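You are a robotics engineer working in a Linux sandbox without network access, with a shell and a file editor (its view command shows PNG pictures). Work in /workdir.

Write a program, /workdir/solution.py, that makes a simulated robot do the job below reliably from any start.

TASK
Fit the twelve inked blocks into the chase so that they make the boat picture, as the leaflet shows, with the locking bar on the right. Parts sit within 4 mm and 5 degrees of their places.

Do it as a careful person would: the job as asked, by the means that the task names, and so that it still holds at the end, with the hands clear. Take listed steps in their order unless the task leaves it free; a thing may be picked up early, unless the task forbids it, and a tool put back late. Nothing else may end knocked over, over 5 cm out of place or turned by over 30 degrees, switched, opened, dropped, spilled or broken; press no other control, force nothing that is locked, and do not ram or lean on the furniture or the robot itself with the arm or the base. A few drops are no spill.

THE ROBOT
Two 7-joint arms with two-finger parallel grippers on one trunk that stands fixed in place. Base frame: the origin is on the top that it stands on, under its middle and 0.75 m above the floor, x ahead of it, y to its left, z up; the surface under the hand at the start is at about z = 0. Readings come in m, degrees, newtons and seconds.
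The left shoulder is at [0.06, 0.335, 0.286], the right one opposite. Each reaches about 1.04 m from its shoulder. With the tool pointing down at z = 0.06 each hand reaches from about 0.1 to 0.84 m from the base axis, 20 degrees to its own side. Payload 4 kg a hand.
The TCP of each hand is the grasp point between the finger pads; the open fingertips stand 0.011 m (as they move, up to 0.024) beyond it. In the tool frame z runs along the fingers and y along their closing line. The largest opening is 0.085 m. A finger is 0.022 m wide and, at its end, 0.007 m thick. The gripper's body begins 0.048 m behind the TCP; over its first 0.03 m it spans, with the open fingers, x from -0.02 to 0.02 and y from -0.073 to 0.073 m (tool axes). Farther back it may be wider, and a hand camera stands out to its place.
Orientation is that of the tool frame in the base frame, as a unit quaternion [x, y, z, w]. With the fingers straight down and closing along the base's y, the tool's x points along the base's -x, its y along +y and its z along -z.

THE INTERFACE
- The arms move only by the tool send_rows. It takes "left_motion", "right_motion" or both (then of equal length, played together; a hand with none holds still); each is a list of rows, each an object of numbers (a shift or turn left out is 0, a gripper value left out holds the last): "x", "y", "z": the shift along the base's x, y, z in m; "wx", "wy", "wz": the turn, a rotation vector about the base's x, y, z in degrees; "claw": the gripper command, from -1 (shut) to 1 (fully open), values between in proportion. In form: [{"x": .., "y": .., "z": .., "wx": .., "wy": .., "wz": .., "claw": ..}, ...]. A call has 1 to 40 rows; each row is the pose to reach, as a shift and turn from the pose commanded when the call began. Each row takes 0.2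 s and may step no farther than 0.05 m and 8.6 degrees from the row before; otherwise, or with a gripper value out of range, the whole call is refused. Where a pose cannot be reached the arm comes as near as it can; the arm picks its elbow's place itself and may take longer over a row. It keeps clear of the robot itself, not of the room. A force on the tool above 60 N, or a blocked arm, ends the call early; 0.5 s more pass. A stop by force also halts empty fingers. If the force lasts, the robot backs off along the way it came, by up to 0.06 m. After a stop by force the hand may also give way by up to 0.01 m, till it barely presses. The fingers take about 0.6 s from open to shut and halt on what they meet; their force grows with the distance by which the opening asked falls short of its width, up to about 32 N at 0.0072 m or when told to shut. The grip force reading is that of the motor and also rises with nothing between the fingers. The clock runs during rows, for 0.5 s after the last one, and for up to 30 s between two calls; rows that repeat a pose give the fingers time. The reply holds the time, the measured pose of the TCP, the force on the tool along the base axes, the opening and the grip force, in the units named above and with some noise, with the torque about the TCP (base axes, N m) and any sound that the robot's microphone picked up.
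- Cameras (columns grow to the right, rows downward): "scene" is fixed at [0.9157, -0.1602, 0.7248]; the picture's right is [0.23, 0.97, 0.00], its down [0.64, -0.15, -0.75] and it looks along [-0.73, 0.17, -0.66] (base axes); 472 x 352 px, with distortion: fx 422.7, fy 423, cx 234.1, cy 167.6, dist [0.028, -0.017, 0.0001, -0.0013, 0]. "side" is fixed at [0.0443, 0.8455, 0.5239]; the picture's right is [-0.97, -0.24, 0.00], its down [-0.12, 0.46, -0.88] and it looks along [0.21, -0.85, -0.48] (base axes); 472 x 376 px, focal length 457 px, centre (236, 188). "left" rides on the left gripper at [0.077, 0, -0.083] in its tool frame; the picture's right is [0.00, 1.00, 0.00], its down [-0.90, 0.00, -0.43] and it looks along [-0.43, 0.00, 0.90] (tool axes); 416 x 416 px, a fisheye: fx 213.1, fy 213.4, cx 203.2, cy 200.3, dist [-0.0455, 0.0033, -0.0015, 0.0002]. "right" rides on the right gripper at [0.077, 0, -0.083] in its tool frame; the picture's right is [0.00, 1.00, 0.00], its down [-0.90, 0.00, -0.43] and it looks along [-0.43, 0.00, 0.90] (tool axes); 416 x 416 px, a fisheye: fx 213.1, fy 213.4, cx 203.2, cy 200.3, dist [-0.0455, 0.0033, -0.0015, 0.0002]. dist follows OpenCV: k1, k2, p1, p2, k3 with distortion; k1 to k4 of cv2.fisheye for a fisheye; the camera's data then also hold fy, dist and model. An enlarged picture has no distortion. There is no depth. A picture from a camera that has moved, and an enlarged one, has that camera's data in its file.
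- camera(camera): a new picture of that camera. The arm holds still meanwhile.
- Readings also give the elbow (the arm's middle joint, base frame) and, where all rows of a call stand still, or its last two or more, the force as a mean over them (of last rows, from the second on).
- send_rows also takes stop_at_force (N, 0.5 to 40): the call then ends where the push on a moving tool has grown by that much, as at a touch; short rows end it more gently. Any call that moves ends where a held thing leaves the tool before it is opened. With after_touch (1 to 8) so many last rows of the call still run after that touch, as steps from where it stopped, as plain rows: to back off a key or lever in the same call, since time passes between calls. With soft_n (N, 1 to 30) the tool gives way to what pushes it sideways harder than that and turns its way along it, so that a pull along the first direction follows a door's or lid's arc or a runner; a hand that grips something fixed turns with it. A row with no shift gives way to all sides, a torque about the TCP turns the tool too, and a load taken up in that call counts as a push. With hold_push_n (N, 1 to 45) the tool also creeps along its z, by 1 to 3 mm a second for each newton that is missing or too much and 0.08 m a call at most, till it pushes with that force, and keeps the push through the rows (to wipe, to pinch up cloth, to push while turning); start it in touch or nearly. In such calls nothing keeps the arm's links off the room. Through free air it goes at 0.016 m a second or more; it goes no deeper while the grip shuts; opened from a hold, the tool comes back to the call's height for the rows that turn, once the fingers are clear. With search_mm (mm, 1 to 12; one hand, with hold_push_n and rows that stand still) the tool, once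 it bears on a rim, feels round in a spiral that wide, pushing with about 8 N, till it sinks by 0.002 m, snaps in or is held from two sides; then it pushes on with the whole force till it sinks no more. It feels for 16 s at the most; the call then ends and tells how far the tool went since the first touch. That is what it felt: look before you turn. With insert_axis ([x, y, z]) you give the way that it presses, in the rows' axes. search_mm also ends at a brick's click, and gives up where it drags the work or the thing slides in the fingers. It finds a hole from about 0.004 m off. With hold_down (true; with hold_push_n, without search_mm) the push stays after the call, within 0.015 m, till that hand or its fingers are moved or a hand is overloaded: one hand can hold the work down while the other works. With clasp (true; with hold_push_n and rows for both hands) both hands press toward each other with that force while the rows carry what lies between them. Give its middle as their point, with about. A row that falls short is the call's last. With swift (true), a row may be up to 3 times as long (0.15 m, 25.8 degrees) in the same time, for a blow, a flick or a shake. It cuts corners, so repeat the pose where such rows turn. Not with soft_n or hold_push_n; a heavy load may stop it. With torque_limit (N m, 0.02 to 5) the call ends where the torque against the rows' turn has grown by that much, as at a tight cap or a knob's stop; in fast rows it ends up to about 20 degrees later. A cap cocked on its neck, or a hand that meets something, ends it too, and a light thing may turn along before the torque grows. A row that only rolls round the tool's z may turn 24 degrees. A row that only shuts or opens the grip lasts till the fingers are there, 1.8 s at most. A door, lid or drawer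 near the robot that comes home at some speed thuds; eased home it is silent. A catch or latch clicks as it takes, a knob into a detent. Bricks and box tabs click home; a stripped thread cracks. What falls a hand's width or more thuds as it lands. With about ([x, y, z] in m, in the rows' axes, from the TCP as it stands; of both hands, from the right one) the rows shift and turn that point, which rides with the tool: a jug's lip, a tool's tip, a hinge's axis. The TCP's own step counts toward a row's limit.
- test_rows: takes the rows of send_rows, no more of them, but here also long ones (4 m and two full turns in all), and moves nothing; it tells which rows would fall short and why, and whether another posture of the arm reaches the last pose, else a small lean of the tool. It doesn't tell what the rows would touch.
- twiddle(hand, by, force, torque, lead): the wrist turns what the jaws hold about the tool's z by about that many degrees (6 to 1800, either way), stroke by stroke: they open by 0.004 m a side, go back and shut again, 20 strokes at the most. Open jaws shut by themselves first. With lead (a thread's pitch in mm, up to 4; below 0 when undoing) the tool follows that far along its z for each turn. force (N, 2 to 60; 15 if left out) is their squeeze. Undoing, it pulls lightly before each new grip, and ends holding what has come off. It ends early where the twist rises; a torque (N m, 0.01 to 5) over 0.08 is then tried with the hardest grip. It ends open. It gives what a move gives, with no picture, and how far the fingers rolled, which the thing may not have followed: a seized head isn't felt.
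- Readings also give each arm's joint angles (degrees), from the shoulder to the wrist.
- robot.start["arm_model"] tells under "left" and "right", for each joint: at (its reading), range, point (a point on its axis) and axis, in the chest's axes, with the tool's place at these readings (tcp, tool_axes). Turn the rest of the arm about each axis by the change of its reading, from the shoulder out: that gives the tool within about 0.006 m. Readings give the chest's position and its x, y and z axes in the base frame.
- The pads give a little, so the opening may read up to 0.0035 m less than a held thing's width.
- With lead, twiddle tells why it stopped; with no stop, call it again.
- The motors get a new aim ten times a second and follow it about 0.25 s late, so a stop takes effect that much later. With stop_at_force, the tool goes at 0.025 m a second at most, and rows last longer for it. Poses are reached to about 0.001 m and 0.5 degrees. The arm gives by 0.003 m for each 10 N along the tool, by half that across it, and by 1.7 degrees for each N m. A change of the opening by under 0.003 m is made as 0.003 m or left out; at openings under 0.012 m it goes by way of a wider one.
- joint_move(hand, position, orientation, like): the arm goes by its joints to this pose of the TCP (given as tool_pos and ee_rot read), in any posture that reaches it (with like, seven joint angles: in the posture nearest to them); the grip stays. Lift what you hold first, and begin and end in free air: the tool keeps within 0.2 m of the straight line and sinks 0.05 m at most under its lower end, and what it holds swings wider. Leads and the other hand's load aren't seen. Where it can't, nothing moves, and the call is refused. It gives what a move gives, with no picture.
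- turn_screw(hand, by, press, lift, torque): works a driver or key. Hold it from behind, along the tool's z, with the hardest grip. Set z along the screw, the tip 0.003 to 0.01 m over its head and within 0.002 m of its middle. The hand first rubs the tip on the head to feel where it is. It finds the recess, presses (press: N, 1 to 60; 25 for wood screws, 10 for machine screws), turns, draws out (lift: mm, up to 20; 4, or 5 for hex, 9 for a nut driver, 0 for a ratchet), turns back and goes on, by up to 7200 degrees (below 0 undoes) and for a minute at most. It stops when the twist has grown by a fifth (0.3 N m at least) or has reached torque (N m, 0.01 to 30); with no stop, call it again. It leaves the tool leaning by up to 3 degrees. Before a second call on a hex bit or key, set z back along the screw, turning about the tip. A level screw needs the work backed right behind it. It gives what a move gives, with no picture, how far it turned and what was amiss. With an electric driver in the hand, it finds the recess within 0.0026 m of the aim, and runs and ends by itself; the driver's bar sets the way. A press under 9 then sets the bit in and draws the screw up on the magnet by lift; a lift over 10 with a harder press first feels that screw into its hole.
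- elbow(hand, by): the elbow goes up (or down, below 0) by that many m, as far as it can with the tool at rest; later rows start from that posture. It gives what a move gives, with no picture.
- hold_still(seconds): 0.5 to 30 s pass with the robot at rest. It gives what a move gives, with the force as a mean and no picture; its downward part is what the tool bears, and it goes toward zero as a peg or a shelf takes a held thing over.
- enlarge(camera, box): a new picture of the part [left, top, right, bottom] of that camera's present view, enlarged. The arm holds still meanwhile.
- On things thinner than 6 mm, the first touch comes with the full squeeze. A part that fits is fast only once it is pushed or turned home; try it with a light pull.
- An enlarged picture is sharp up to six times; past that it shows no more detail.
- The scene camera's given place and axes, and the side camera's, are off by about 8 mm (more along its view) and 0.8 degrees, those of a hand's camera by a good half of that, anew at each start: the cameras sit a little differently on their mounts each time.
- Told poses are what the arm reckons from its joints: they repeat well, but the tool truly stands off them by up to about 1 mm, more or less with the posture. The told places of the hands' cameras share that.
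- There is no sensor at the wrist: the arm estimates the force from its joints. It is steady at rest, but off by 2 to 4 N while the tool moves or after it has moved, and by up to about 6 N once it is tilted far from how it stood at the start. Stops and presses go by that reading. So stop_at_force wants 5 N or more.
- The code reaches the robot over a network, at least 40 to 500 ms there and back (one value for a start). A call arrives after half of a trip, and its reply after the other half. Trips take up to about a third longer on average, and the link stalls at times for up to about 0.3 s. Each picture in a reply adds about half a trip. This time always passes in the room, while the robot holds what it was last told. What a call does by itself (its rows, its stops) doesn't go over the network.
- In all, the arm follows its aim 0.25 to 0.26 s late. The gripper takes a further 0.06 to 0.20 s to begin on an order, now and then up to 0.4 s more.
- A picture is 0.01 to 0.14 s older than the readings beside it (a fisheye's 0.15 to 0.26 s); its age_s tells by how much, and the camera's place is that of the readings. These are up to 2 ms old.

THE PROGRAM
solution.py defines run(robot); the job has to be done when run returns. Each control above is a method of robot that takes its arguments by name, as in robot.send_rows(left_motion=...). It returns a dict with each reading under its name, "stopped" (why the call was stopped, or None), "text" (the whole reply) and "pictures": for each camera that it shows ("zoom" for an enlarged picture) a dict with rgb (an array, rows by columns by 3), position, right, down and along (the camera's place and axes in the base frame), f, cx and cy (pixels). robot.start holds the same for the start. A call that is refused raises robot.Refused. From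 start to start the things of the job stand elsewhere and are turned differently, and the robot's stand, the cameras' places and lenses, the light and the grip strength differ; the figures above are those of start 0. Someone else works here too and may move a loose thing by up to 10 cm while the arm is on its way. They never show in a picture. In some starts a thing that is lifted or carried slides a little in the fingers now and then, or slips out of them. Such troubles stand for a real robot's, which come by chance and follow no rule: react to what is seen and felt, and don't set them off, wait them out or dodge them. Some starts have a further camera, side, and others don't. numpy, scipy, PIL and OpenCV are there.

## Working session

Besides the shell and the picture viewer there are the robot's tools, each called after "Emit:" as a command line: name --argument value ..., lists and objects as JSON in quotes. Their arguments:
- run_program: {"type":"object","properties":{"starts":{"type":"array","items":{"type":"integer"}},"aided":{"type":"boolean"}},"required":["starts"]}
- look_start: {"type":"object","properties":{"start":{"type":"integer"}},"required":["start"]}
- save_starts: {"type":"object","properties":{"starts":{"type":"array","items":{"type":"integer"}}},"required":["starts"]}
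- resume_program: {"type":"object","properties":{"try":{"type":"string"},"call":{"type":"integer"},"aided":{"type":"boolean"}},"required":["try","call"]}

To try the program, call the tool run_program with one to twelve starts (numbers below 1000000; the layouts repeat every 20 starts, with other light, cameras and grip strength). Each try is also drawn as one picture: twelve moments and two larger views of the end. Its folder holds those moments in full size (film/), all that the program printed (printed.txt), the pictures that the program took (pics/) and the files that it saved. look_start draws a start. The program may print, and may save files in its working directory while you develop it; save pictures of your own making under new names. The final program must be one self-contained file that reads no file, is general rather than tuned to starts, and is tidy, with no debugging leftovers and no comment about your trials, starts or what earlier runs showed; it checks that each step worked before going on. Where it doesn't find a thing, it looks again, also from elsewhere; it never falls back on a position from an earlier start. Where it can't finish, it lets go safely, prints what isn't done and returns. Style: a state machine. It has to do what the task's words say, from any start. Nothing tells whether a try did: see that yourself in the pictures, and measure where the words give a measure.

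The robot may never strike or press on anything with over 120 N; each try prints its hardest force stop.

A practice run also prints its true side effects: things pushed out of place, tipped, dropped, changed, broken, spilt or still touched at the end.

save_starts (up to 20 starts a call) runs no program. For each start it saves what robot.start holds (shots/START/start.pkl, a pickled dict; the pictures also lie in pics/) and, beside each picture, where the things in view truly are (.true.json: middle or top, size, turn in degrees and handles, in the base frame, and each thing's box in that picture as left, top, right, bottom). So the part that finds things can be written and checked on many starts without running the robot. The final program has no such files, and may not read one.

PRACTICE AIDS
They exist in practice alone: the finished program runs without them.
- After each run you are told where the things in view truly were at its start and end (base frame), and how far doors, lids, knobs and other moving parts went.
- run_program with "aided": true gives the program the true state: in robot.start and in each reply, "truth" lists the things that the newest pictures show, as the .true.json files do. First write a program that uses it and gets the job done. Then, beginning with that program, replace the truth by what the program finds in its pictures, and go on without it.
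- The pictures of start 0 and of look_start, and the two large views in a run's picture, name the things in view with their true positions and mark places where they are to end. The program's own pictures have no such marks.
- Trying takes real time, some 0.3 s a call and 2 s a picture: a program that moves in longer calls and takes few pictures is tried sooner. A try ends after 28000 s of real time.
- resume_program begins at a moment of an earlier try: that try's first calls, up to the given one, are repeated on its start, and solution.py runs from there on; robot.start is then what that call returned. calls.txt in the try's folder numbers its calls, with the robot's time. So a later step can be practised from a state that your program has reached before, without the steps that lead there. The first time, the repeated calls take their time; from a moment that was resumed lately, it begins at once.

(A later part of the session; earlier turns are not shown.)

```bash
cd /workdir && for s in 58 52 57 53; do echo "== $s bar"; awk '/plan \[locking bar\]/{f=1} f' runs/019_start$s/dev.txt | sed -e 's/  */ /g' | cut -c1-200 | grep -v review | head -48; done
```

```text
== 58 bar
 666 #84 l plan [locking bar] -> APPROACH rest None grasp [404.2 19.6 50.9 0. -0. 89.8] goal [274.7 -68.1 54.7 -0. -0. 179.9] tw -48 goal tw 62 roll 0 w 13.7 open 28 q[-24, 8, 18]
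 671 #85 l approach [locking bar] -> GRASP merit 0.99 tilt 0 at [405.1 22.8 31.5] err [ 0.1 2.8 -0.5 -0. 0. ] q[33, 37, -13]
 lag [-0.7 -0.6 0.5 0. -0.2 0. ] gap 27.7
 lag [-0.9 -0.2 0. 0. -0.2 0. ] gap 27.7
 lag [-0.2 -0.2 -0. 0. -0.2 0. ] gap 13.7
 678 #85 l grasp [locking bar] -> CARRY q[33, 36, -12]
 681 #87 l carry [locking bar] -> SEAT depth 5.1 vs plan [-0.5 1.6 0.1 0. -0.1 0. ] err [-0.6 1.2 0. -0.2 0.5] chase [274.6 21.3 -90. ] q[69, 34, 12]
 lag [-0.7 0.1 0.5 -0.5 0. -0.2] gap 13.7
 lag [-0.4 -0.2 0. -0.3 0. -0.3] gap 13.7
 lag [-0.7 -0.1 0.2 -0.5 0. -0.2] gap 13.7
 lag [-0.1 0.2 -0.2 -0.1 -0.1 -0.1] gap 13.7
 lag [-0.1 -0.1 0.6 -0.1 -0.1 -0.2] gap 13.7
 lag [ 0.3 0.3 0.5 -0.1 0.1 -0.1] gap 13.7
 lag [-0.2 0.3 0.1 -0.1 0. -0.1] gap 22.4
 692 #87 l seat [locking bar] -> CHECK q[70, 32, 12]
 697 #88 l check [locking bar] -> CHOOSE merit 0.88 tilt 0 at [274.6 -65.5 35.5] err [ 0.6 2.5 -0.5 0.3 0. ] OFF [-3.1 0.1 -0. -0. 0. 0.3] q[51, 29, -11]
 !! All parts are in the chase.
 709 #92 l finish [None] -> DONE q[-15, 8, 28]
== 52 bar
 575 #73 l plan [locking bar] -> APPROACH rest None grasp [438.8 31.3 51.2 0. -0. 94.2] goal [273.7 -69.7 55.2 -0. -0. -0.3] tw -48 goal tw -118 roll 0 w 13.7 open 28 q[33, 38, -33]
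 578 #74 l approach [locking bar] -> GRASP merit 0.97 tilt 0 at [437.4 31.9 32. ] err [-1.6 -0.1 0. 0.2 0. ] q[18, 43, -31]
 lag [ 0. 0. -0.2 -0. 0.5 -0.6] gap 27.6
 lag [ 0.2 -0.1 0.3 -0. 0.5 -0.6] gap 27.6
 lag [-0.3 -0.4 0.4 -0.1 0.4 -0. ] gap 13.7
 584 #74 l grasp [locking bar] -> CARRY q[18, 42, -31]
 !! locking bar: hangs badly in the fingers
 589 #75 l carry [locking bar] -> SET_DOWN depth 8.0 vs plan [ 0.3 -2.6 2.8 -0.8 -0.2 -0.1] err [-2.3 0.2 2.8 -0.4 -4.2] chase [274.2 20.3 -90.3] q[29, 48, -54]
 lag [-0.2 0.2 -0.3 0.2 0.1 -0.2] gap 13.7
 STOP stopped in row 8 (left hand): the force on the tool changed by as much
 lag [ 0.3 0. -0. 0. -0.1 -0.1] gap 13.7
 lag [ 0. -0.1 0.4 -0.2 0.2 -0.1] gap 22.4
 600 #75 l set_down [locking bar] -> CHOOSE q[-8, 23, -37]
 600 #75 l plan [locking bar] -> APPROACH rest None grasp [320.4 230.1 53.6 0. -0.1 269.6] goal [273.7 -69.7 55.2 -0. -0. 179.7] tw 111 goal tw 62 roll 0 w 13.7 open 28 q[-8, 23, -37]
 609 #76 l approach [locking bar] -> GRASP merit 0.96 tilt 0 at [319.7 232.3 32. ] err [-0.3 -0.7 0. -0.6 0. ] q[34, 21, 16]
 lag [-0.2 0.1 0.6 0.1 -0.2 -0.1] gap 27.6
 lag [-0.3 0.3 0.2 0.1 -0.1 -0.1] gap 27.6
 lag [-0.6 0.2 0.6 0.1 -0.2 -0.1] gap 13.7
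 616 #76 l grasp [locking bar] -> CARRY q[35, 19, 18]
 619 #78 l carry [locking bar] -> SEAT depth 5.3 vs plan [ 0. 1. -0. -1.2 -0.2 -0. ] err [ 0.3 -0.4 -0.4 -0.5 -2.7] chase [274.5 19.4 -90.1] q[56, 35, -7]
 lag [-0.6 0.1 0.6 -0.3 -0.3 -0.3] gap 13.7
 lag [-0.2 -0.1 0.2 -0.2 -0.2 -0.3] gap 13.7
 lag [-0.7 -0.3 0.6 -0.3 -0.2 -0.3] gap 13.7
 lag [ 0.1 0.3 0.2 -0.2 -0. -0.2] gap 13.7
 lag [ 1.3 -0. 0.6 -0.2 -0.2 -0.2] gap 13.7
 lag [ 2.3 -0.1 1.3 -0.1 -0.4 -0. ] gap 13.7
 lag [-0.6 -0.2 0.3 -0.2 -0.4 -0. ] gap 22.4
 633 #78 l seat [locking bar] -> CHECK q[58, 32, -6]
 638 #79 l check [locking bar] -> CHOOSE merit 0.93 tilt 0 at [273.6 -69.2 36. ] err [-0.4 -0.2 0. -0.3 0. ] OFF [-1.4 -0.7 -0. -0. 0. -0.2] q[37, 32, -32]
 !! All parts are in the chase.
 647 #82 l finish [None] -> DONE q[-34, 8, 5]
== 57 bar
 727 #92 r plan [locking bar] -> APPROACH rest None grasp [ 404.8 -79.8 51.3 0. -0. -270. ] goal [ 274.7 -169.6 55.3 -0. -0. -180.1] tw -126 goal tw -37 roll 0 w 13.7 open 28 q[11, 24, -32]
 737 #93 r approach [locking bar] -> GRASP merit 0.99 tilt 0 at [404.4 -79.5 32.2] err [-0.6 0.5 0.2 -0. 0. ] q[49, 34, 19]
 lag [ 0.8 -0.3 -0.2 -0. 0.2 0. ] gap 27.7
 lag [ 0.8 -0.7 -0.5 -0. 0.2 0. ] gap 27.7
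 lag [ 0.4 -0.2 -0. -0. 0.2 0. ] gap 13.5
 743 #93 r grasp [locking bar] -> CARRY q[49, 33, 20]
 747 #95 r carry [locking bar] -> SEAT depth 5.3 vs plan [ 0.3 -0.5 0.2 -0. 0.1 -0.1] err [-0.1 -0.3 -0.4 -0.4 -0.9] chase [274.6 -80.1 -90. ] q[32, 19, -4]
 lag [ 0.8 0.1 -0.5 -0. -0. 0.1] gap 13.5
 lag [-0.1 -0.7 -0.5 -0. -0. 0.1] gap 13.5
 lag [ 0.1 0.3 -0.6 -0. -0. 0.1] gap 13.5
 lag [ 0.2 -0.4 -0.4 0.2 -0.1 0. ] gap 13.5
 lag [ 0.4 0.2 -0.7 0.2 -0.1 0.1] gap 13.5
 lag [ 0.7 -0.1 0.3 -0. 0.1 0.1] gap 13.5
 lag [ 0.4 0. -0.2 -0. 0.1 0.1] gap 22.4
 760 #95 r seat [locking bar] -> CHECK q[30, 16, -7]
 765 #96 r check [locking bar] -> CHOOSE merit 0.91 tilt 0 at [ 275. -167.9 36.2] err [0. 0.1 0.2 0.4 0. ] OFF [-2.1 0.4 -0. -0. 0. 0.4] q[7, 23, -30]
 !! All parts are in the chase.
 778 #100 r finish [None] -> DONE q[-33, 8, 7]
== 53 bar
 596 #80 r plan [locking bar] -> APPROACH rest None grasp [400.8 -25. 51. 0. -0. -77.6] goal [ 274.7 -68.6 55.4 0. 0. -180.3] tw 61 goal tw -51 roll 0 w 13.7 open 28 q[62, 27, 17]
 599 #81 r approach [locking bar] -> GRASP merit 1.00 tilt 0 at [399.7 -24.6 32.2] err [-0.3 0.4 0.2 0.1 0. ] q[50, 36, 13]
 lag [ 0.2 -0.5 0.1 -0.3 -0. 0. ] gap 27.2
 lag [-0.1 -0.9 0.4 -0.3 -0. 0. ] gap 27.2
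 lag [-0.1 -0.6 0.4 -0.3 0.1 -0.4] gap 13.6
 606 #81 r grasp [locking bar] -> CARRY q[51, 35, 13]
 610 #83 r carry [locking bar] -> SEAT depth 4.6 vs plan [-0.2 0.7 -0.4 0. -0.1 -0.4] err [-0.1 1.5 -0.2 -0.7 -1.7] chase [275.3 20.6 -90.1] q[82, 29, 43]
 lag [-0.8 -0.5 0.5 0.2 0. -0. ] gap 13.6
 lag [ 0. -0.7 0.7 0.2 0. -0. ] gap 13.6
 lag [-0.7 -0.1 0.5 0.2 0. -0. ] gap 13.6
 lag [-0.4 -0.1 0.6 0.1 0. -0. ] gap 13.6
 lag [ 0.2 -0.8 0.8 0. 0. -0. ] gap 13.6
 lag [ 0.5 0.2 1.4 0.2 -0.2 -0. ] gap 13.6
 lag [-0.3 -0.9 0.6 0.2 -0.2 -0. ] gap 22.4
 622 #83 r seat [locking bar] -> CHECK q[85, 26, 45]
 627 #84 r check [locking bar] -> CHOOSE merit 0.93 tilt 0 at [274.9 -67.6 36.2] err [0.9 0.4 0.2 0.1 0. ] OFF [-1.8 -0.3 0. 0. -0. 0.2] q[64, 25, 23]
 !! All parts are in the chase.
 637 #87 r finish [None] -> DONE q[11, 12, 62]
```

```bash
cd /workdir && head -9 runs/019_start57/dev.txt | sed -e 's/  */ /g' | cut -c1-220; echo; grep -B8 -A6 '!! gull' runs/019_start53/dev.txt | sed -e 's/  */ /g' | cut -c1-220
```

```text
 11 #1 r find_chase [None] -> CALIBRATE q[171, -21, 111]
 TEXT right hand out of reach, approached as far as the arm can: row 5 (row 5: joint 1 at its end (1 is at the shoulder); short by 0.022 m and 3.0 degrees)
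 TEXT right hand out of reach, approached as far as the arm can: row 10 (row 10: joint 1 at its end (1 is at the shoulder); short by 0.015 m and 6.0 degrees
 16 #2 r calibrate [None] TROUBLE at [278.1 -79.3 112.9 -0.3 0.6 -86.4] q [175.2, -57.4, 91.1, 124.8, 62.1, 71.3, -21.2]
 !! setting up: the right arm did not get where it was sent
 JOINTMOVE [48.992611287867305, 15.0, 0.0, 95.0, 0.0, 70.0, -7.5] [8.1, 8.7, -46.4, 101.5, 6.4, 73.4, 37.7]
 27 #2 r recover [None] -> CALIBRATE q[8, 8, -46]
 STOP stopped in row 6 (right hand): the force on the tool changed by as muc
 53 #7 r calibrate [None] -> SURVEY mount [-0.9 -1.6 -2.2 -0.3 0.1 0.2] chase [274.7 -79.9 26.2 -0. -0. -90. ] cast [-0.6 1.2 0. ] q[38, 17, -18]

 TEST right hand would fall short: row 8 (row 8: joint 4 at its end (1 is at the shoulder); short by 0.01 m and 0.0 degrees; another posture of the arm reac
 TEST right hand would fall short: row 8 (row 8: joint 4 at its end (1 is at the shoulder); short by 0.008 m and 0.0 degrees; another posture of the arm rea
 448 #63 r plan [gull] -> APPROACH rest 0 grasp [ 153. -392.4 43.4 30.1 -2.9 -238.6] goal [ 348.5 -383.1 47.1 33.9 -0.2 -270.3] tw -25 goal tw -80 roll 0 w 45.7 open 60 q[0, 29, 49]
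 461 #64 r approach [gull] -> GRASP merit 0.88 tilt 19 at [ 150.3 -380.3 28.3] err [ 0.2 0.8 -0.3 -0. 0.5] q[-55, 26, 20]
 TEXT right hand out of reach, approached as far as the arm can: row 4 (row 4: joint 4 at its end (1 is at the shoulder); short by 0.007 m and 0.0 degrees)
 lag [ 0.5 -2.8 6.8 0.2 0. 0.2] gap 60.4
 lag [ 1.1 -4.1 7.4 0.2 0.1 0.3] gap 60.4
 467 #64 r grasp [gull] TROUBLE at [ 153.7 -395.5 50.2 29.6 -2.6 -238.2] q [-116.3, 78.5, -86.2, 144.9, 58.9, 64.1, -77.1]
 !! gull: the fingers came down on something
 JOINTMOVE [-33.53992024262138, 15.0, 0.0, 95.0, 0.0, 70.0, -68.1] [3.9, -20.2, 55.3, 124.4, -5.1, 87.8, -10.4]
 479 #64 r recover [gull] -> LOCATE q[3, -20, 55]
 BODY #68 at [ 156. -383.7 26.2] share 0.85 tilt 20 err [1.1 0.3 0.7 0. 0.7]
 498 #68 r locate [gull] -> PLAN merit 0.88 tilt 20 at [ 151.1 -380.8 29.2] err [1.1 0.3 0.7 0. 0.7] q[16, 58, 92]
 498 #68 r plan [gull] -> APPROACH rest 0 grasp [ 159. -389.4 36.7 32.7 11.9 -233.6] goal [ 348.5 -382.3 38.8 44.2 -0.3 -270.3] tw -23 goal tw -80 roll -10 w 45.7 open 63 q[16, 58, 92]
 509 #69 r approach [gull] -> GRASP merit 0.88 tilt 19 at [ 150.2 -380.5 28.5] err [ 0.2 0.5 -0.1 -0.1 0.3] q[-17, 41, 54]
```

```bash
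cd /workdir && ls && ls src runs && wc -l src/*.py && cat build.sh
```

```text
build.sh
core.py
core_011.py
dv.py
e1.py
ed.py
ev.sh
lib0.py
lint.py
lv.py
par.sh
pics
runs
score.py
shots
solution.py
src
src_008
src_011
src_012
src_018
start0
t1.py
t10.py
t11.py
t12.py
t13.py
t14.py
t15.py
t16.py
t17.py
t18.py
t19.py
t2.py
t20.py
t21.py
t22.py
t3.py
t4.py
t5.py
t6.py
t7.py
t8.py
t9.py
v
runs:
002_start0
003_start9
004_start9
005_start9
006_start0
006_start1
006_start11
006_start13
006_start2
006_start3
006_start5
006_start6
007_start0
007_start1
007_start2
007_start3
008_start21
008_start22
008_start24
008_start25
008_start27
008_start28
008_start30
008_start32
008_start35
008_start36
008_start37
008_start38
009_start0
009_start1
009_start11
009_start2
009_start3
009_start5
009_start6
009_start9
010_start11
010_start13
010_start24
010_start3
010_start30
010_start35
010_start36
010_start37
010_start38
010_start6
011_start12
011_start14
011_start15
011_start17
011_start30
011_start37
011_start38
011_start4
011_start6
011_start7
012_start40
012_start41
012_start42
012_start43
012_start44
012_start45
012_start46
012_start47
012_start48
012_start49
013_start42
014_start12
014_start2
014_start35
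014_start36
014_start38
014_start42
015_start42
016_start42
017_start42
018_start50
018_start51
018_start52
018_start53
018_start54
018_start55
018_start56
018_start57
018_start58
018_start59
018_start62
019_start52
019_start53
019_start57
019_start58

src:
1_model.py
2_vision.py
3_arm.py
4_plan.py
5_job.py
dev.py
  269 src/1_model.py
  619 src/2_vision.py
  193 src/3_arm.py
  279 src/4_plan.py
  551 src/5_job.py
  116 src/dev.py
 2027 total
cd /workdir; cat src/[0-9]_*.py > core.py
if [ "$1" = dev ]; then cat core.py src/dev.py > solution.py; else cp core.py solution.py; fi
```

```bash
cd /workdir && sh build.sh && cmp solution.py runs/018_start50/solution.py && echo same; python lint.py | grep -v 'unused def'; cat src/1_model.py src/3_arm.py
```

```text
same
undefined set()
"""Fit the twelve woodcut blocks and the locking bar into the printing chase.

The hand cameras find the chase and the parts by their colours and edges. Each part is
taken by its top few millimetres, so that the fingers stay above its neighbours. It is
lowered beside them, pushed against them, let go and then looked at.

Lengths are in millimetres and angles in degrees. A pose is a 4 x 4 matrix. The frame of
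a part, and of the chase, lies in its top face: x to the right of the picture, y to its
back, z up.
"""
from collections import Counter, namedtuple
from contextlib import suppress
from enum import Enum, auto
from itertools import product

import cv2
import numpy as np
from scipy.ndimage import gaussian_filter1d
from scipy.optimize import least_squares
from scipy.spatial.transform import Rotation

# --------------------------------------------------------------------------- poses

UP = np.array([0.0, 0.0, 1.0])
FINGERS_DOWN = np.diag([-1.0, 1.0, -1.0, 1.0])


def shift(x=0.0, y=0.0, z=0.0):
    pose = np.eye(4)
    pose[:3, 3] = x, y, z
    return pose


def turn(x=0.0, y=0.0, z=0.0):
    pose = np.eye(4)
    pose[:3, :3] = Rotation.from_rotvec([x, y, z], degrees=True).as_matrix()
    return pose


def from_vector(vector):
    return shift(*vector[:3]) @ turn(*vector[3:])


def to_vector(pose):
    return np.r_[pose[:3, 3], Rotation.from_matrix(pose[:3, :3]).as_rotvec(degrees=True)]


def inverse(pose):
    return np.linalg.inv(pose)


def apply(pose, points):
    return np.asarray(points) @ pose[:3, :3].T + pose[:3, 3]


def unit(vectors):
    return vectors / np.maximum(np.linalg.norm(vectors, axis=-1, keepdims=True), 1e-9)


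def difference(a, b):
    """Distance and angle between two poses."""
    vector = to_vector(inverse(a) @ b)
    return np.linalg.norm(vector[:3]), np.linalg.norm(vector[3:])


def swing(a, b):
    """The shortest rotation vector that brings one direction onto the other."""
    axis = np.cross(a, b) + [1e-7, 0, 0]
    return unit(axis) * np.degrees(np.arctan2(np.linalg.norm(axis), a @ b))


def lean_and_yaw(pose):
    """Split a rotation into a turn about the vertical and the lean that follows it."""
    lean = swing(UP, pose[:3, 2])
    upright = turn(*-lean) @ pose
    return lean, np.degrees(np.arctan2(upright[1, 0], upright[0, 0]))


def tilt_of(pose):
    return np.degrees(np.arccos(np.clip(pose[2, 2], -1, 1)))


def levelled(pose):
    return shift(*pose[:3, 3]) @ turn(z=lean_and_yaw(pose)[1])


# --------------------------------------------------------------------------- things


def rectangle(left, right, front, back):
    return np.array([[left, front], [right, front], [right, back], [left, back]], float)


def side_normals(corners):
    along = unit(np.roll(corners, -1, axis=0) - corners)
    return np.c_[along[:, 1], -along[:, 0]]


def inset(corners, by):
    after = side_normals(corners)
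    before = np.roll(after, 1, axis=0)
    return corners - by * (before + after) / (1 + (before * after).sum(1))[:, None]


def centroid(corners):
    moments = cv2.moments(np.float32(corners))
    return np.array([moments["m10"], moments["m01"]]) / moments["m00"]


def at_height(corners, z):
    return np.c_[corners, np.full(len(corners), z)]


class Solid:
    """An upright convex prism, placed by a pose."""

    def __init__(self, pose, corners, low, high):
        normals = side_normals(corners)
        local = np.r_[at_height(normals, 0), [UP, -UP]]
        self.normals = local @ pose[:3, :3].T
        self.limits = np.r_[(normals * corners).sum(1), high, -low] + self.normals @ pose[:3, 3]

    def clearance(self, points):
        return (points @ self.normals.T - self.limits).max(1)

    def hides(self, eye, points, margin):
        """Which of the points lie behind this solid, grown by the margin."""
        start = self.normals @ eye - self.limits - margin
        rate = (points - eye) @ self.normals.T
        crossing = -start / np.where(np.abs(rate) < 1e-9, 1e-9, rate)
        enter = np.where(rate < 0, crossing, 0).max(1)
        leave = np.where(rate >= 0, crossing, 1).min(1)
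        return enter < np.minimum(leave, 1 - 4.0 / np.linalg.norm(points - eye, axis=1))


PICTURE_MIDDLE = np.array([97.0, 69.0])
PLAY = 0.15             # each part is this much smaller, all round, than its field
RIM = 12.0              # width of the chase's rim
FLOOR = -10.0           # heights in the chase's frame
BOARD = -14.0
TABLE = -26.0
BLOCK_TOP = 12.0
OPENING = rectangle(-97.5, 97.5, -69.5, 69.5)
OUTSIDE = inset(OPENING, -RIM)
WALLS = [np.array([OUTSIDE[i - 1], OUTSIDE[i], OPENING[i], OPENING[i - 1]])
         for i in range(4)]     # left, front, right, back
LABELS = (rectangle(-25, 25, -80.1, -70.5), rectangle(98.4, 108, -25, 25))
BOARD_AREA = rectangle(-440, 440, -105, 165)
TRIM = 8.0              # the board's wooden edging
WORK_AREA = rectangle(-560, 560, -260, 205)
LEAFLET = shift(0, 185, TABLE) @ turn(x=-26)    # it stands behind the board and leans back


class Part:
    """A block or the bar: its shape, its colour and its place in the chase.

    The colour is (log red/green, log blue/green, log brightness), with the chase's floor
    as grey. The ink covers the top and a band round the upper end of the sides. blur is
    how far the outline that a camera sees may lie off the true one.
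    """

    def __init__(self, name, row, field, colour, height=22.0, band=7.0, mast=None, blur=0.4):
        field = np.array(field, float) - PICTURE_MIDDLE
        middle = centroid(field)
        self.name, self.row, self.height, self.band, self.mast = name, row, height, band, mast
        self.colour, self.blur = np.array(colour), blur
        self.corners = inset(field - middle, PLAY)
        self.normals = side_normals(self.corners)
        self.radius = np.linalg.norm(self.corners, axis=1).max()
        self.place = shift(*middle, FLOOR + height)
        self.middle = -height / 2 * UP
        self.vertices = np.r_[at_height(self.corners, 0.0), at_height(self.corners, -height)]

    def solid(self, pose):
        return Solid(pose, self.corners, -self.height, 0.0)

    def top(self, pose):
        return apply(pose, self.vertices[:4])

    def heights(self, pose):
        return apply(pose, self.vertices)[:, 2]


# In the leaflet's order: front row, middle row, back row, locking bar.
BLOCKS = [
    Part("sea", 0, [(0, 0), (52, 0), (36, 44), (0, 44)], (-0.26, 0.56, 4.6)),
    Part("hull", 0, [(52, 0), (118, 0), (138, 44), (36, 44)], (0.96, -0.22, 4.45)),
    Part("wake", 0, [(118, 0), (180, 0), (180, 44), (138, 44)], (-0.68, -0.09, 4.5)),
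    Part("headland", 1, [(0, 44), (42, 44), (62, 92), (0, 92)], (-0.42, -0.68, 4.5)),
    Part("jib", 1, [(42, 44), (88, 44), (88, 92), (62, 92)], (0.06, -0.10, 5.3), mast=3.0),
    Part("sail", 1, [(88, 44), (140, 44), (116, 92), (88, 92)], (0.66, -0.89, 4.6)),
    Part("hill", 1, [(140, 44), (180, 44), (180, 92), (116, 92)], (0.35, 0.58, 4.6)),
    Part("cloud", 2, [(0, 92), (30, 92), (38, 138), (0, 138)], (0.0, 0.01, 4.75)),
    Part("dawn sky", 2, [(30, 92), (62, 92), (81, 138), (38, 138)], (0.46, 0.08, 5.1)),
    Part("topsail", 2, [(62, 92), (116, 92), (93, 138), (81, 138)], (0.40, -0.28, 4.45)),
    Part("gull", 2, [(116, 92), (146, 92), (136, 138), (93, 138)], (-0.35, 0.19, 5.05)),
    Part("sun", 2, [(146, 92), (180, 92), (180, 138), (136, 138)], (0.23, -1.2, 4.8)),
]
BAR = Part("locking bar", 3, rectangle(180, 194, 0, 138), (0.33, -0.49, 4.8), 20.0, 20.0, blur=0.7)
PARTS = BLOCKS + [BAR]
WOOD = np.array([0.23, -0.37, 4.6])


def chase_walls(chase):
    return [Solid(chase, wall, BOARD, 0.0) for wall in WALLS]


class Ground:
    """What a part can rest on: the table, the board, the chase and the other parts."""

    def __init__(self, chase, poses):
        self.chase, self.poses = chase, poses
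        self.table, self.board, self.floor = chase[2, 3] + np.array([TABLE, BOARD, FLOOR])

    def beyond(self, area, pose):
        """How far a pose's origin lies outside an area of the chase's frame."""
        spot = apply(inverse(self.chase), pose[:3, 3])[:2]
        return ((spot - area) * side_normals(area)).sum(1).max()

    def holds(self, pose):
        return self.beyond(WORK_AREA, pose) < 0

    def neighbours(self, part, pose, within):
        return [other for other, place in self.poses.items() if other is not part
                and np.linalg.norm(place[:2, 3] - pose[:2, 3]) < within]

    def levels(self, part, pose):
        """The heights at which the part's foot may lie flat near this pose."""
        levels = [self.table] * bool(self.beyond(BOARD_AREA, pose) > -10)
        if self.beyond(BOARD_AREA, pose) < 10 and self.beyond(OUTSIDE, pose) > -10:
            levels.append(self.board)
        if self.beyond(OUTSIDE, pose) < 10:
            levels += [self.floor] + [self.chase[2, 3]] * bool(self.beyond(OPENING, pose) > -20)
        return levels + [self.poses[other][2, 3] for other in self.neighbours(part, pose, 35)[:1]]

    def uneven(self, part, pose):
        """Whether there is anything near this pose for the part to lean on."""
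        return bool(-8 < self.beyond(BOARD_AREA, pose) < part.radius + 8
                    or self.beyond(OUTSIDE, pose) < part.radius
                    or self.neighbours(part, pose, part.radius + 20))

    def bears(self, part, pose):
        return self.table - 12 < part.heights(pose).min() < self.chase[2, 3] + BLOCK_TOP + 5

    def taken(self, part, pose):
        """Whether another part is known to be there."""
        spots = apply(pose, [part.middle, (0, 0, 0)])
        return any(other.solid(self.poses[other]).clearance(spots).min() < 3
                   for other in self.neighbours(part, pose, 90))


def fingertip(gap):
    """How far the fingertips stand beyond the grasp point at this opening."""
    return np.interp(gap, [0, 14, 30, 38, 46.5, 53, 60.5, 72, 85],
                     [23.8, 24.2, 23.7, 22.9, 21.6, 20.5, 18.9, 15.7, 10.9])


def finger_solids(tool, gap):
    """The gripper, as far as it can stand in its own camera's view."""
    tip, half = fingertip(gap), gap / 2
    solids = [Solid(tool, rectangle(-20, 20, -45, 45), -80, -54)]
    for mirror in (np.eye(4), turn(z=180)):
        side = tool @ mirror
        solids += [Solid(side, rectangle(-11, 11, half + 0.8, half + 9), tip - 40, tip),
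                   Solid(side, rectangle(-12, 12, half + 4, half + 22), tip - 45, tip - 10),
                   Solid(side, rectangle(-20, 20, half + 2, 75), -80, tip - 35)]
    return solids


# --------------------------------------------------------------------------- arms
# A stance is a pose of the tool as six numbers: the position, the lean from straight down
# (a level rotation vector) and the yaw, which counts whole turns as the wrist does.

WRIST = 310.0           # from the grasp point back to the wrist
NEAREST = 248.0         # the wrist's distance from the shoulder, at least and at most
FARTHEST = 715.0
UPPER_ARM = 421.0
FOREARM = 314.0
BERTH = 125.0           # from the trunk's axis, and from that of the other arm's column
OPEN = 85.0


class Trouble(Exception):
    """A step did not come out as planned."""


class Shortfall(Trouble):
    """The arm could not get where it was sent."""


def pose_of(stance):
    return shift(*stance[:3]) @ turn(*stance[3:5]) @ turn(z=stance[5]) @ FINGERS_DOWN


def raised(stance, by):
    return stance + [0, 0, by, 0, 0, 0]


def backed(stance, by):
    return np.r_[apply(pose_of(stance), [0, 0, -by]), stance[3:]]


def wrapped(angle):
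    return (angle + 180) % 360 - 180


def subdivided(stances, length, angle):
    """The way through the stances in short steps, without the first stance."""
    steps = []
    for start, end in zip(stances, stances[1:]):
        change = end - start
        turning = 2 * np.linalg.norm(change[3:5]) + abs(change[5])
        count = max(np.linalg.norm(change[:3]) / length, turning / angle, 1)
        steps += list(np.linspace(start, end, int(np.ceil(count)) + 1)[1:])
    return steps


class Arm:
    """One arm with its gripper and its camera."""

    def __init__(self, robot, side):
        self.robot, self.side, self.sign = robot, side, 1 if side == "left" else -1
        start = robot.start
        shoulder = np.array(start["arm_model"][side]["point"][0]) @ np.array(start["chest axes"])
        self.shoulder = 1000 * (shoulder + start["chest position"])
        self.read(start)
        self.aim = self.stance
        self.lens = start["pictures"][side]
        self.camera = inverse(self.tool) @ camera_pose(self.lens)
        self.mount, self.cast, self.chase, self.calibrated = np.eye(4), np.zeros(3), None, False

    def read(self, reply):
        self.tool = shift(*1000 * np.array(reply[self.side + "_tool_pos"]))
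        self.tool[:3, :3] = Rotation.from_quat(reply[self.side + "_ee_rot"]).as_matrix()
        self.gap = 1000 * reply[self.side + "_finger_gap"]
        self.joints = reply[self.side + "_joint angles"]
        self.stance = self.stance_of(self.tool, -self.sign * self.joints[6])

    def easiest_yaw(self, point):
        """The yaw at which the wrist's last joint is in the middle of its range."""
        x, y = point[:2] - self.shoulder[:2]
        return np.degrees(np.arctan2(y, x)) + 180 * self.sign

    def twist(self, stance):
        return stance[5] - self.easiest_yaw(stance)

    def stance_of(self, pose, twist=0.0):
        """The stance for a tool pose, with the wrist wound about that far."""
        lean, yaw = lean_and_yaw(pose @ FINGERS_DOWN)
        near = self.easiest_yaw(pose[:3, 3]) + twist
        return np.r_[pose[:3, 3], lean[:2], near + wrapped(yaw - near)]

    def upright(self, point, twist=0.0):
        return np.r_[point, 0, 0, self.easiest_yaw(np.asarray(point)) + twist]

    def outreach(self, stance):
        """The level direction away from the shoulder, and how much the wrist could still move
        in and out along it. Inward, the upper arm must not come to stand upright."""
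        wrist = apply(pose_of(stance), [0, 0, -WRIST]) - self.shoulder
        nearest = np.sqrt(max(NEAREST ** 2 - wrist[2] ** 2,
                              (FOREARM + 25) ** 2 - (UPPER_ARM - wrist[2]) ** 2, 0))
        farthest = np.sqrt(max(FARTHEST ** 2 - wrist[2] ** 2, 0))
        distance = np.linalg.norm(wrist[:2])
        return unit(wrist[:2]), distance - nearest, farthest - distance

    def intrusion(self, stance):
        """How far the hand would have to move ahead to keep the arm well clear of the robot."""
        hand = apply(pose_of(stance), [(0, 0, 0), self.camera[:3, 3], (0, 0, -WRIST)])
        points = np.r_[hand, np.linspace(hand[2], self.shoulder, 8)[1:5]][:, :2]
        x, y = np.r_[points, points - self.shoulder[:2] * [1, -1]].T
        beside = np.abs(y) < BERTH
        return (np.sqrt(BERTH ** 2 - y[beside] ** 2) - x[beside]).max(initial=0.0)

    def rows(self, stances):
        start, rows, last = pose_of(self.aim), [], np.zeros(3)
        for stance in stances:
            vector = to_vector(pose_of(stance) @ inverse(start))[3:]
            vector = min((vector + turns * 360 * unit(vector) for turns in (-1, 0, 1)),
                         key=lambda option: np.linalg.norm(option - last))
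            values, last = np.r_[(stance[:3] - self.aim[:3]) / 1000, vector], vector
            rows.append(dict(zip(("x", "y", "z", "wx", "wy", "wz"), values.tolist())))
        return rows

    def can_follow(self, stances):
        try:
            reply = self.robot.test_rows(**{self.side + "_motion": self.rows(stances)})
        except self.robot.Refused:
            return False
        return reply["text"].startswith("every row is in reach")

    def send(self, rows, **options):
        """Play the rows; whether the touch that was asked for has ended them."""
        reply = self.robot.send_rows(**{self.side + "_motion": rows}, **options)
        self.read(reply)
        if reply["stopped"] and "as much as was asked" not in reply["stopped"]:
            self.aim = self.stance
            raise Trouble(reply["stopped"].split(";")[0])
        return bool(reply["stopped"])

    def move(self, *stances, pace=45.0, gap=None, touch=None):
        """Go through the stances, pace mm a row. With touch, stop at that force.
        Returns whether the whole way was gone."""
        steps = subdivided([self.aim, *stances], pace, 7.5)
        steps += steps[-1:] * (0 if touch else 2)
        while steps:
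            count = 20 if len(steps) > 22 else 22
            chunk, steps = steps[:count], steps[count:]
            claw = {} if gap is None else {"claw": gap * 2 / OPEN - 1}
            stopped = self.send([{**row, **claw} for row in self.rows(chunk)],
                                **({"stop_at_force": touch} if touch else {}))
            way = np.array([self.aim] + subdivided([self.aim, *chunk], 0.25, 0.25))
            self.aim = way[np.linalg.norm(way - self.stance, axis=1).argmin() if stopped else -1]
            if np.linalg.norm(self.aim - self.stance) > 9:
                self.aim = self.stance
                raise Shortfall(f"the {self.side} arm did not get where it was sent")
            if stopped:
                return False
        return True

    def settle(self, within=1.5):
        """In free air, make up what the tool stands off its aim."""
        if np.linalg.norm(self.aim - self.stance) > within:
            goal, self.aim = self.aim, self.stance
            self.move(goal)

    def contorted(self):
        """Whether the elbow has wandered round or the wrist has flipped."""
        _, lift, roll, _, swivel, bend, _ = self.joints
        return max(abs(roll), abs(swivel)) > 70 or min(lift, bend) < 0

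    def unwind(self):
        """In free air, go back to the usual posture, with the elbow on top."""
        tool = pose_of(self.aim)
        like = [180 - self.sign * self.easiest_yaw(self.aim), 15, 0, 95, 0, 70, self.joints[6]]
        try:
            self.read(self.robot.joint_move(
                hand=self.side, position=(tool[:3, 3] / 1000).tolist(), like=list(map(float, like)),
                orientation=Rotation.from_matrix(tool[:3, :3]).as_quat().tolist()))
        except self.robot.Refused:
            return
        self.aim = self.stance

    def set_gap(self, *gaps):
        self.send([{"claw": min(gap, OPEN) * 2 / OPEN - 1} for gap in gaps + gaps[-1:]])

    def look(self, point, radius):
        """A picture of the level square that reaches that far round the point."""
        lens, camera = self.lens, self.tool @ self.camera @ self.mount
        local = apply(inverse(camera), point + at_height(radius * COMPASS[::10], 0.0))
        flat = np.clip(local[:, :2] / np.maximum(local[:, 2:], 1.0), -1.3, 1.3)
        middle, half = (flat.min(0) + flat.max(0)) / 2, max(np.ptp(flat, axis=0).max() / 2, 0.1)
        grid = middle + half * np.stack(np.meshgrid(*[np.linspace(-1, 1, 9)] * 2), -1)
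        matrix = np.array([[lens["f"], 0, lens["cx"]], [0, lens["fy"], lens["cy"]], [0, 0, 1]])
        pixels = cv2.fisheye.distortPoints(grid, matrix, np.array(lens["dist"], float))
        low = np.floor([pixels[:, 0, 0].max(), pixels[0, :, 1].max()])
        high = np.ceil([pixels[:, -1, 0].min(), pixels[-1, :, 1].min()])
        size = np.array(lens["rgb"].shape[1::-1])
        box = np.r_[np.clip(low, 0, size - 40), np.clip(high, 40, size)]
        picture = self.robot.enlarge(camera=self.side, box=box.astype(int).tolist())
        return View(picture["pictures"]["zoom"], self.tool, self.gap, self.mount, self.cast)
```

```bash
cd /workdir && cat src/4_plan.py
```

```text
# --------------------------------------------------------------------------- planning

SHALLOW = 5.0           # how far the fingertips reach below the top of a part to be seated
HEADROOM = 12.0         # between what is carried and what it passes over
LEAN = 46.0             # of the tool, to turn a part over
DETOUR = 6.0            # the cost of putting a part down and taking it again
BACKS_AND_ROLLS = ((0, 0), (0, 10), (0, -10), (0, 18), (0, -18), (4, 0), (7, 0), (11, 0))
Grip = namedtuple("Grip", "held width roll cost")
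Plan = namedtuple("Plan", "arm grip opening grasp goal rest")


def gripper_points(gap):
    """Points on the outside of the fingers, the gripper and its camera, in the tool frame."""
    tip, half = fingertip(gap), gap / 2
    finger = [(half, tip), (half + 3.5, tip), (half + 7, tip), (half, tip - 8), (half + 8, tip - 8),
              (half + 9, tip - 18), (half + 14, tip - 28)]
    points = [(x, sign * y, z) for x in np.linspace(-11, 11, 5) for y, z in finger
              for sign in (1, -1)]
    points += [(x, sign * min(half + 34, 74), z) for x in (-20, 0, 20) for sign in (1, -1)
               for z in (tip - 48, tip - 75)]
    points += [(x, y, z) for x, z in ((-70, -62), (-70, -110), (62, -72), (98, -80), (98, -115))
               for y in (-20, 0, 20)]
    points += [(x, y, z) for x, y in 55 * COMPASS[::15] for z in (-150, -230, -WRIST)]
    return np.array(points)


def side_pinch(part, sides):
    """How two opposite sides can be pinched: a frame between them with y across them,
    their distance, and the angle between them."""
    near, far = (part.corners[[side, (side + 1) % 4]] for side in sides)
    skew = np.degrees(np.arccos(np.clip(-part.normals[sides[0]] @ part.normals[sides[1]], -1, 1)))
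    closing = unit(part.normals[sides[1]] - part.normals[sides[0]])
    across = np.array([closing[1], -closing[0]])
    low = max((face @ across).min() for face in (near, far))
    high = min((face @ across).max() for face in (near, far))
    margin = min(9.0, (high - low) / 2)
    offset = np.clip(0.0, low + margin, high - margin)
    reached = []
    for face in (near, far):
        face = face[np.argsort(face @ across)]
        reached.append(np.interp([offset - 11, offset + 11], face @ across, face @ closing))
    centre = offset * across + (reached[1].max() + reached[0].min()) / 2 * closing
    frame = shift(*centre, part.middle[2]) @ turn(z=np.degrees(np.arctan2(across[1], across[0])))
    return frame, reached[1].max() - reached[0].min(), skew


def seating_grips(part):
    """The grips by the top few millimetres. held is the part's pose in the tool frame."""
    frame, width, _ = side_pinch(part, (1, 3) if part is BAR else (0, 2))
    back = part.height / 2 - SHALLOW + fingertip(width)
    return [Grip(inverse(frame @ turn(z=flip) @ shift(z=back) @ FINGERS_DOWN), width, 0, 0.0)
            for flip in (0, 180)]


def moving_grips(part, pose):
    """Grips on any two opposite faces of a part at this pose. The tool may lean, stand back
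    from the part's middle, or come rolled against the faces."""
    pinches = [side_pinch(part, (0, 2)), side_pinch(part, (1, 3)),
               (shift(*part.middle) @ turn(x=90), part.height, 0.0)]
    body = part.solid(np.eye(4))
    for frame, width, skew in pinches:
        up = (pose @ frame)[2, :3]
        if skew > 28 or width > OPEN - 12 or abs(up[1]) > 0.72:
            continue
        upright = np.degrees(np.arctan2(up[0], up[2]))
        for pitch, flip in product((0, 15, -15, 25, -25, 35, -35, LEAN, -LEAN), (0, 180)):
            axis = frame @ turn(y=upright + pitch) @ turn(z=flip)
            inside = (body.clearance(apply(axis, np.arange(70.0)[:, None] * UP)) < 0).sum()
            for back, roll in BACKS_AND_ROLLS:
                if 4 <= inside - back <= 55:
                    cost = (skew / 8 + (pitch / 20) ** 2 + (roll / 8) ** 2
                            + max(11 - inside + back, 0) / 3 + back / 20)
                    held = inverse(axis @ shift(z=back + fingertip(width)) @ FINGERS_DOWN)
                    yield Grip(held, width, roll, cost)


def rests(part, grip):
    """Ways to put a gripped part down: (cost, its pose over the origin). The cost counts how
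    often it would still have to be turned. A block may be let go aslant, to fall upright."""
    sides = (1, 2) if part is BAR else (2, 1)
    faces = [(-UP, 0), (UP, 0 if part is BAR else 2)]
    faces += [(np.r_[normal, 0], sides[side % 2]) for side, normal in enumerate(part.normals)]
    for normal, turns in faces:
        flat = turn(*swing(normal, -UP))
        upright = swing((flat @ inverse(grip.held))[:3, 2], -UP)
        lean = np.linalg.norm(upright)
        slant = np.clip(lean - LEAN, 0, 0 if part is BAR else 8 if turns else 42)
        pose = turn(*slant * unit(upright)) @ flat @ shift(*-part.middle)
        pose = shift(z=-part.heights(pose).min()) @ pose
        clear = apply(pose @ inverse(grip.held), gripper_points(grip.width + 9))[:, 2].min() > 1.5
        if clear and lean - slant < LEAN + 8:
            yield 25 * turns + slant / 15 + ((lean - slant) / 40) ** 2, pose


def grasp_pose(grip, pose):
    """Where the tool stands to take that grip on a part at this pose."""
    tip = shift(z=fingertip(grip.width))
    return pose @ inverse(grip.held) @ tip @ turn(x=grip.roll) @ inverse(tip)


def strain(arm, stance):
    """How awkward a stance is for the arm; infinite if it is out of reach."""
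    (_, inward, outward), twist = arm.outreach(stance), abs(arm.twist(stance))
    if min(inward, outward) < 0 or twist > 165 or np.linalg.norm(stance[3:5]) > LEAN + 10:
        return np.inf
    beyond_middle = -arm.sign * stance[1] - 60
    return sum((max(excess, 0) / scale) ** 2 for excess, scale in (
        (twist - 110, 20), (20 - inward, 15), (90 - outward, 50), (beyond_middle, 80),
        (arm.intrusion(stance), 20)))


class Planner:
    """Chooses grips, free spots and ways for one part, in the scene as it was last seen.
    It shuns the failed stances, at which something turned out to be in the way."""

    def __init__(self, ground, part, arms, failed=()):
        self.ground, self.part, self.arms, self.failed = ground, part, arms, failed
        self.outlooks = {}
        self.others = {other: pose for other, pose in ground.poses.items() if other is not part}
        chase = ground.chase
        self.leaflet = Solid(chase @ LEAFLET, rectangle(-900, 900, 0, 500), -50, 330)
        self.things = chase_walls(chase)
        self.things += [other.solid(pose) for other, pose in self.others.items()]
        self.solids = self.things + [
            self.leaflet, Solid(chase, OUTSIDE, BOARD, FLOOR),
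            Solid(chase, BOARD_AREA, TABLE, BOARD), Solid(chase, 9 * BOARD_AREA, -99, TABLE)]

    def room(self, stance, gap):
        """The distance from the gripper to the nearest thing except the part."""
        points = apply(pose_of(stance), gripper_points(gap))
        return min(solid.clearance(points).min() for solid in self.solids)

    def failures(self, stance):
        return sum(np.linalg.norm(stance - other) < 15 for other in self.failed)

    def obstructed(self, stance):
        return any(np.linalg.norm((stance - other)[:2]) < 60 for other in self.failed)

    def clear_of(self, arm, stance, spare=15.0):
        """The stance, moved into the arm's reach and away from the robot and the leaflet."""
        stance = stance + [arm.intrusion(stance), 0, 0, 0, 0, 0]
        direction, inward, outward = arm.outreach(stance)
        stance[:2] += direction * (max(spare - inward, 0) - max(spare - outward, 0))
        points = apply(pose_of(stance), gripper_points(OPEN))
        away = self.leaflet.normals[0, :2]
        stance[:2] += away / (away @ away) * max(-self.leaflet.clearance(points).min(), 0)
        return stance

    def above(self, stance, gap, held=None, spare=HEADROOM):
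        """The stance, raised till the gripper and what it holds stand above everything."""
        points, poses = gripper_points(gap), self.ground.poses
        if held is not None:
            points, poses = np.r_[points, apply(held, self.part.vertices)], self.others
        ceiling = max([part.heights(pose).max() for part, pose in poses.items()]
                      + [self.ground.chase[2, 3] + BLOCK_TOP])
        return raised(stance, max(ceiling + spare - apply(pose_of(stance), points)[:, 2].min(), 0))

    def way(self, arm, start, goal, gap, held=None):
        """Stances that lead from the start up, and over everything to above the goal."""
        spare = HEADROOM + 6 * (held is None)
        ends = [self.above(end, gap, held, spare) for end in (start, goal)]
        return [ends[0], *(self.clear_of(arm, self.above(step, gap, held, spare))
                           for step in subdivided(ends, 90.0, 24.0)[:-1]), ends[1]]

    def viewpoint(self, arm, point, height, twist, slant):
        """A stance whose camera looks down on the point from that height. The tool leans
        only where the point lies too near the shoulder or too far from it."""
        outward = unit(point[:2] - arm.shoulder[:2])
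        target = arm.camera[:3, 3] + [-slant * height, 0, height]
        options = []
        for lean in (0, 10, 20, 30, -10, -20):
            stance = arm.upright(point, twist)
            stance[3:5] = lean * np.array([-outward[1], outward[0]])
            stance[:3] -= pose_of(stance)[:3, :3] @ target
            cleared = self.clear_of(arm, stance, 25)
            options.append((np.linalg.norm(cleared - stance) / height + abs(lean) / 100, cleared))
        return min(options, key=lambda option: option[0])[1]

    def free_spots(self):
        """Other places on the board with room round them for the part and the fingers."""
        spots, radius = [], self.part.radius
        for x, y in product(range(-390, 391, 30), range(-45, 106, 30)):
            pose = self.ground.chase @ shift(x, y, BOARD)
            room = min([self.ground.beyond(OUTSIDE, pose)] + [
                np.linalg.norm(place[:2, 3] - pose[:2, 3]) - other.radius * (other is not self.part)
                for other, place in self.ground.poses.items()]) - radius
            if room > 0 and self.ground.beyond(BOARD_AREA, pose) < -radius:
                spots.append((max(25 - room, 0) / 4, pose))
        return spots

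    def grasps(self, grips):
        """Each arm's grasps with room for the fingers, as (cost, plan without a goal)."""
        for arm, grip in product(self.arms, grips):
            grasp = arm.stance_of(grasp_pose(grip, self.ground.poses[self.part]))
            cost = grip.cost + strain(arm, grasp) + 5 * self.failures(grasp)
            for play, extra in ((7.0, 0.0), (4.0, 1.5), (2.5, 4.0)) if cost < np.inf else ():
                opening = min(grip.width + 2 * play + abs(grip.roll) / 3, OPEN)
                if self.room(grasp, opening) > 1.5:
                    yield cost + extra, Plan(arm, grip, opening, grasp, None, None)
                    break

    def seat_stance(self, arm, grip):
        return arm.stance_of(arm.chase @ self.part.place @ inverse(grip.held))

    def plans(self, busy):
        """Ways to take the part on, the best first: straight to its place, or else to a better
        spot, turning it on the way if need be. The arm that is busy already is preferred."""
        part, pose = self.part, self.ground.poses[self.part]
        options = [(cost + more + DETOUR, plan._replace(rest=rest))
                   for cost, plan in self.grasps(moving_grips(part, pose))
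                   for more, rest in rests(part, plan.grip)]
        for cost, plan in self.grasps(seating_grips(part)) if tilt_of(pose) < 8 else ():
            goal = self.seat_stance(plan.arm, plan.grip)
            options.append((cost + strain(plan.arm, goal), plan._replace(goal=goal)))
        weighed = Counter()
        while options:
            options.sort(key=lambda option: option[0] + 0.3 * (option[1].arm is not busy))
            cost, plan = options.pop(0)
            if cost == np.inf:
                return
            if plan.goal is not None:
                yield plan
            elif weighed[plan.arm, cost // 12] < 6:
                weighed[plan.arm, cost // 12] += 1
                more, goal = self.set_down(plan.arm, plan.grip, plan.rest, plan.grasp)
                options.append((cost + more, plan._replace(goal=goal)))

    def outlook(self, pose):
        """How awkward it would be to take the part from this pose to its place."""
        key = pose.tobytes()
        if key not in self.outlooks:
            self.outlooks[key] = min(strain(arm, arm.stance_of(pose @ inverse(grip.held)))
                                     + strain(arm, self.seat_stance(arm, grip))
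                                     for arm, grip in product(self.arms, seating_grips(self.part)))
        return self.outlooks[key]

    def set_down(self, arm, grip, rest, start):
        """The best stance to put the held part down at, to take it again, and its cost."""
        options = []
        for cost, spot in self.free_spots():
            again = strain(arm, arm.upright(spot[:3, 3] + 40 * UP))
            for yaw in range(-135, 181, 45) if again < np.inf else ():
                place = spot @ turn(z=yaw)
                goal = arm.stance_of(place @ rest @ inverse(grip.held))
                later = 3 * again
                if tilt_of(rest) < 45:
                    later = self.outlook(place @ shift(z=self.part.height))
                way = np.linalg.norm(goal - start) / 250 + 10 * self.obstructed(goal)
                options.append((cost + strain(arm, goal) + later + way, goal))
        for cost, goal in sorted(options, key=lambda option: option[0]):
            if cost < np.inf and self.room(goal, grip.width + 9) > 1:
                return cost, goal
        return np.inf, None

    def roomier(self):
        """A pose close by where the part would have more room round it."""
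        part = self.part
        sides = [(part.corners[i - 1], part.corners[i], 0, 0) for i in range(4)]
        outline = at_height(sample_lines(sides, 4.0).points, 2 - part.height)

        def room(pose):
            return min(thing.clearance(apply(pose, outline)).min() for thing in self.things)

        return max((shift(*distance * direction) @ self.ground.poses[part]
                    for distance in (20, 12, 6) for direction in COMPASS[::10]), key=room)


def entry_offset(part, outlines):
    """The small shift from the part's place that leaves it most room among these outlines."""
    corners = part.top(part.place)[:, :2]
    offsets = np.array(list(product(np.arange(-2, 9.1, 0.25), repeat=2)))
    room = np.full(len(offsets), 4.0)
    for outline in outlines:
        axes = np.r_[side_normals(corners), -side_normals(outline)]
        apart = (outline @ axes.T).min(0) - (corners @ axes.T).max(0) - offsets @ axes.T
        room = np.minimum(room, apart.max(1))
    return offsets[np.argmax(room - 0.05 * np.linalg.norm(offsets, axis=1))]
```

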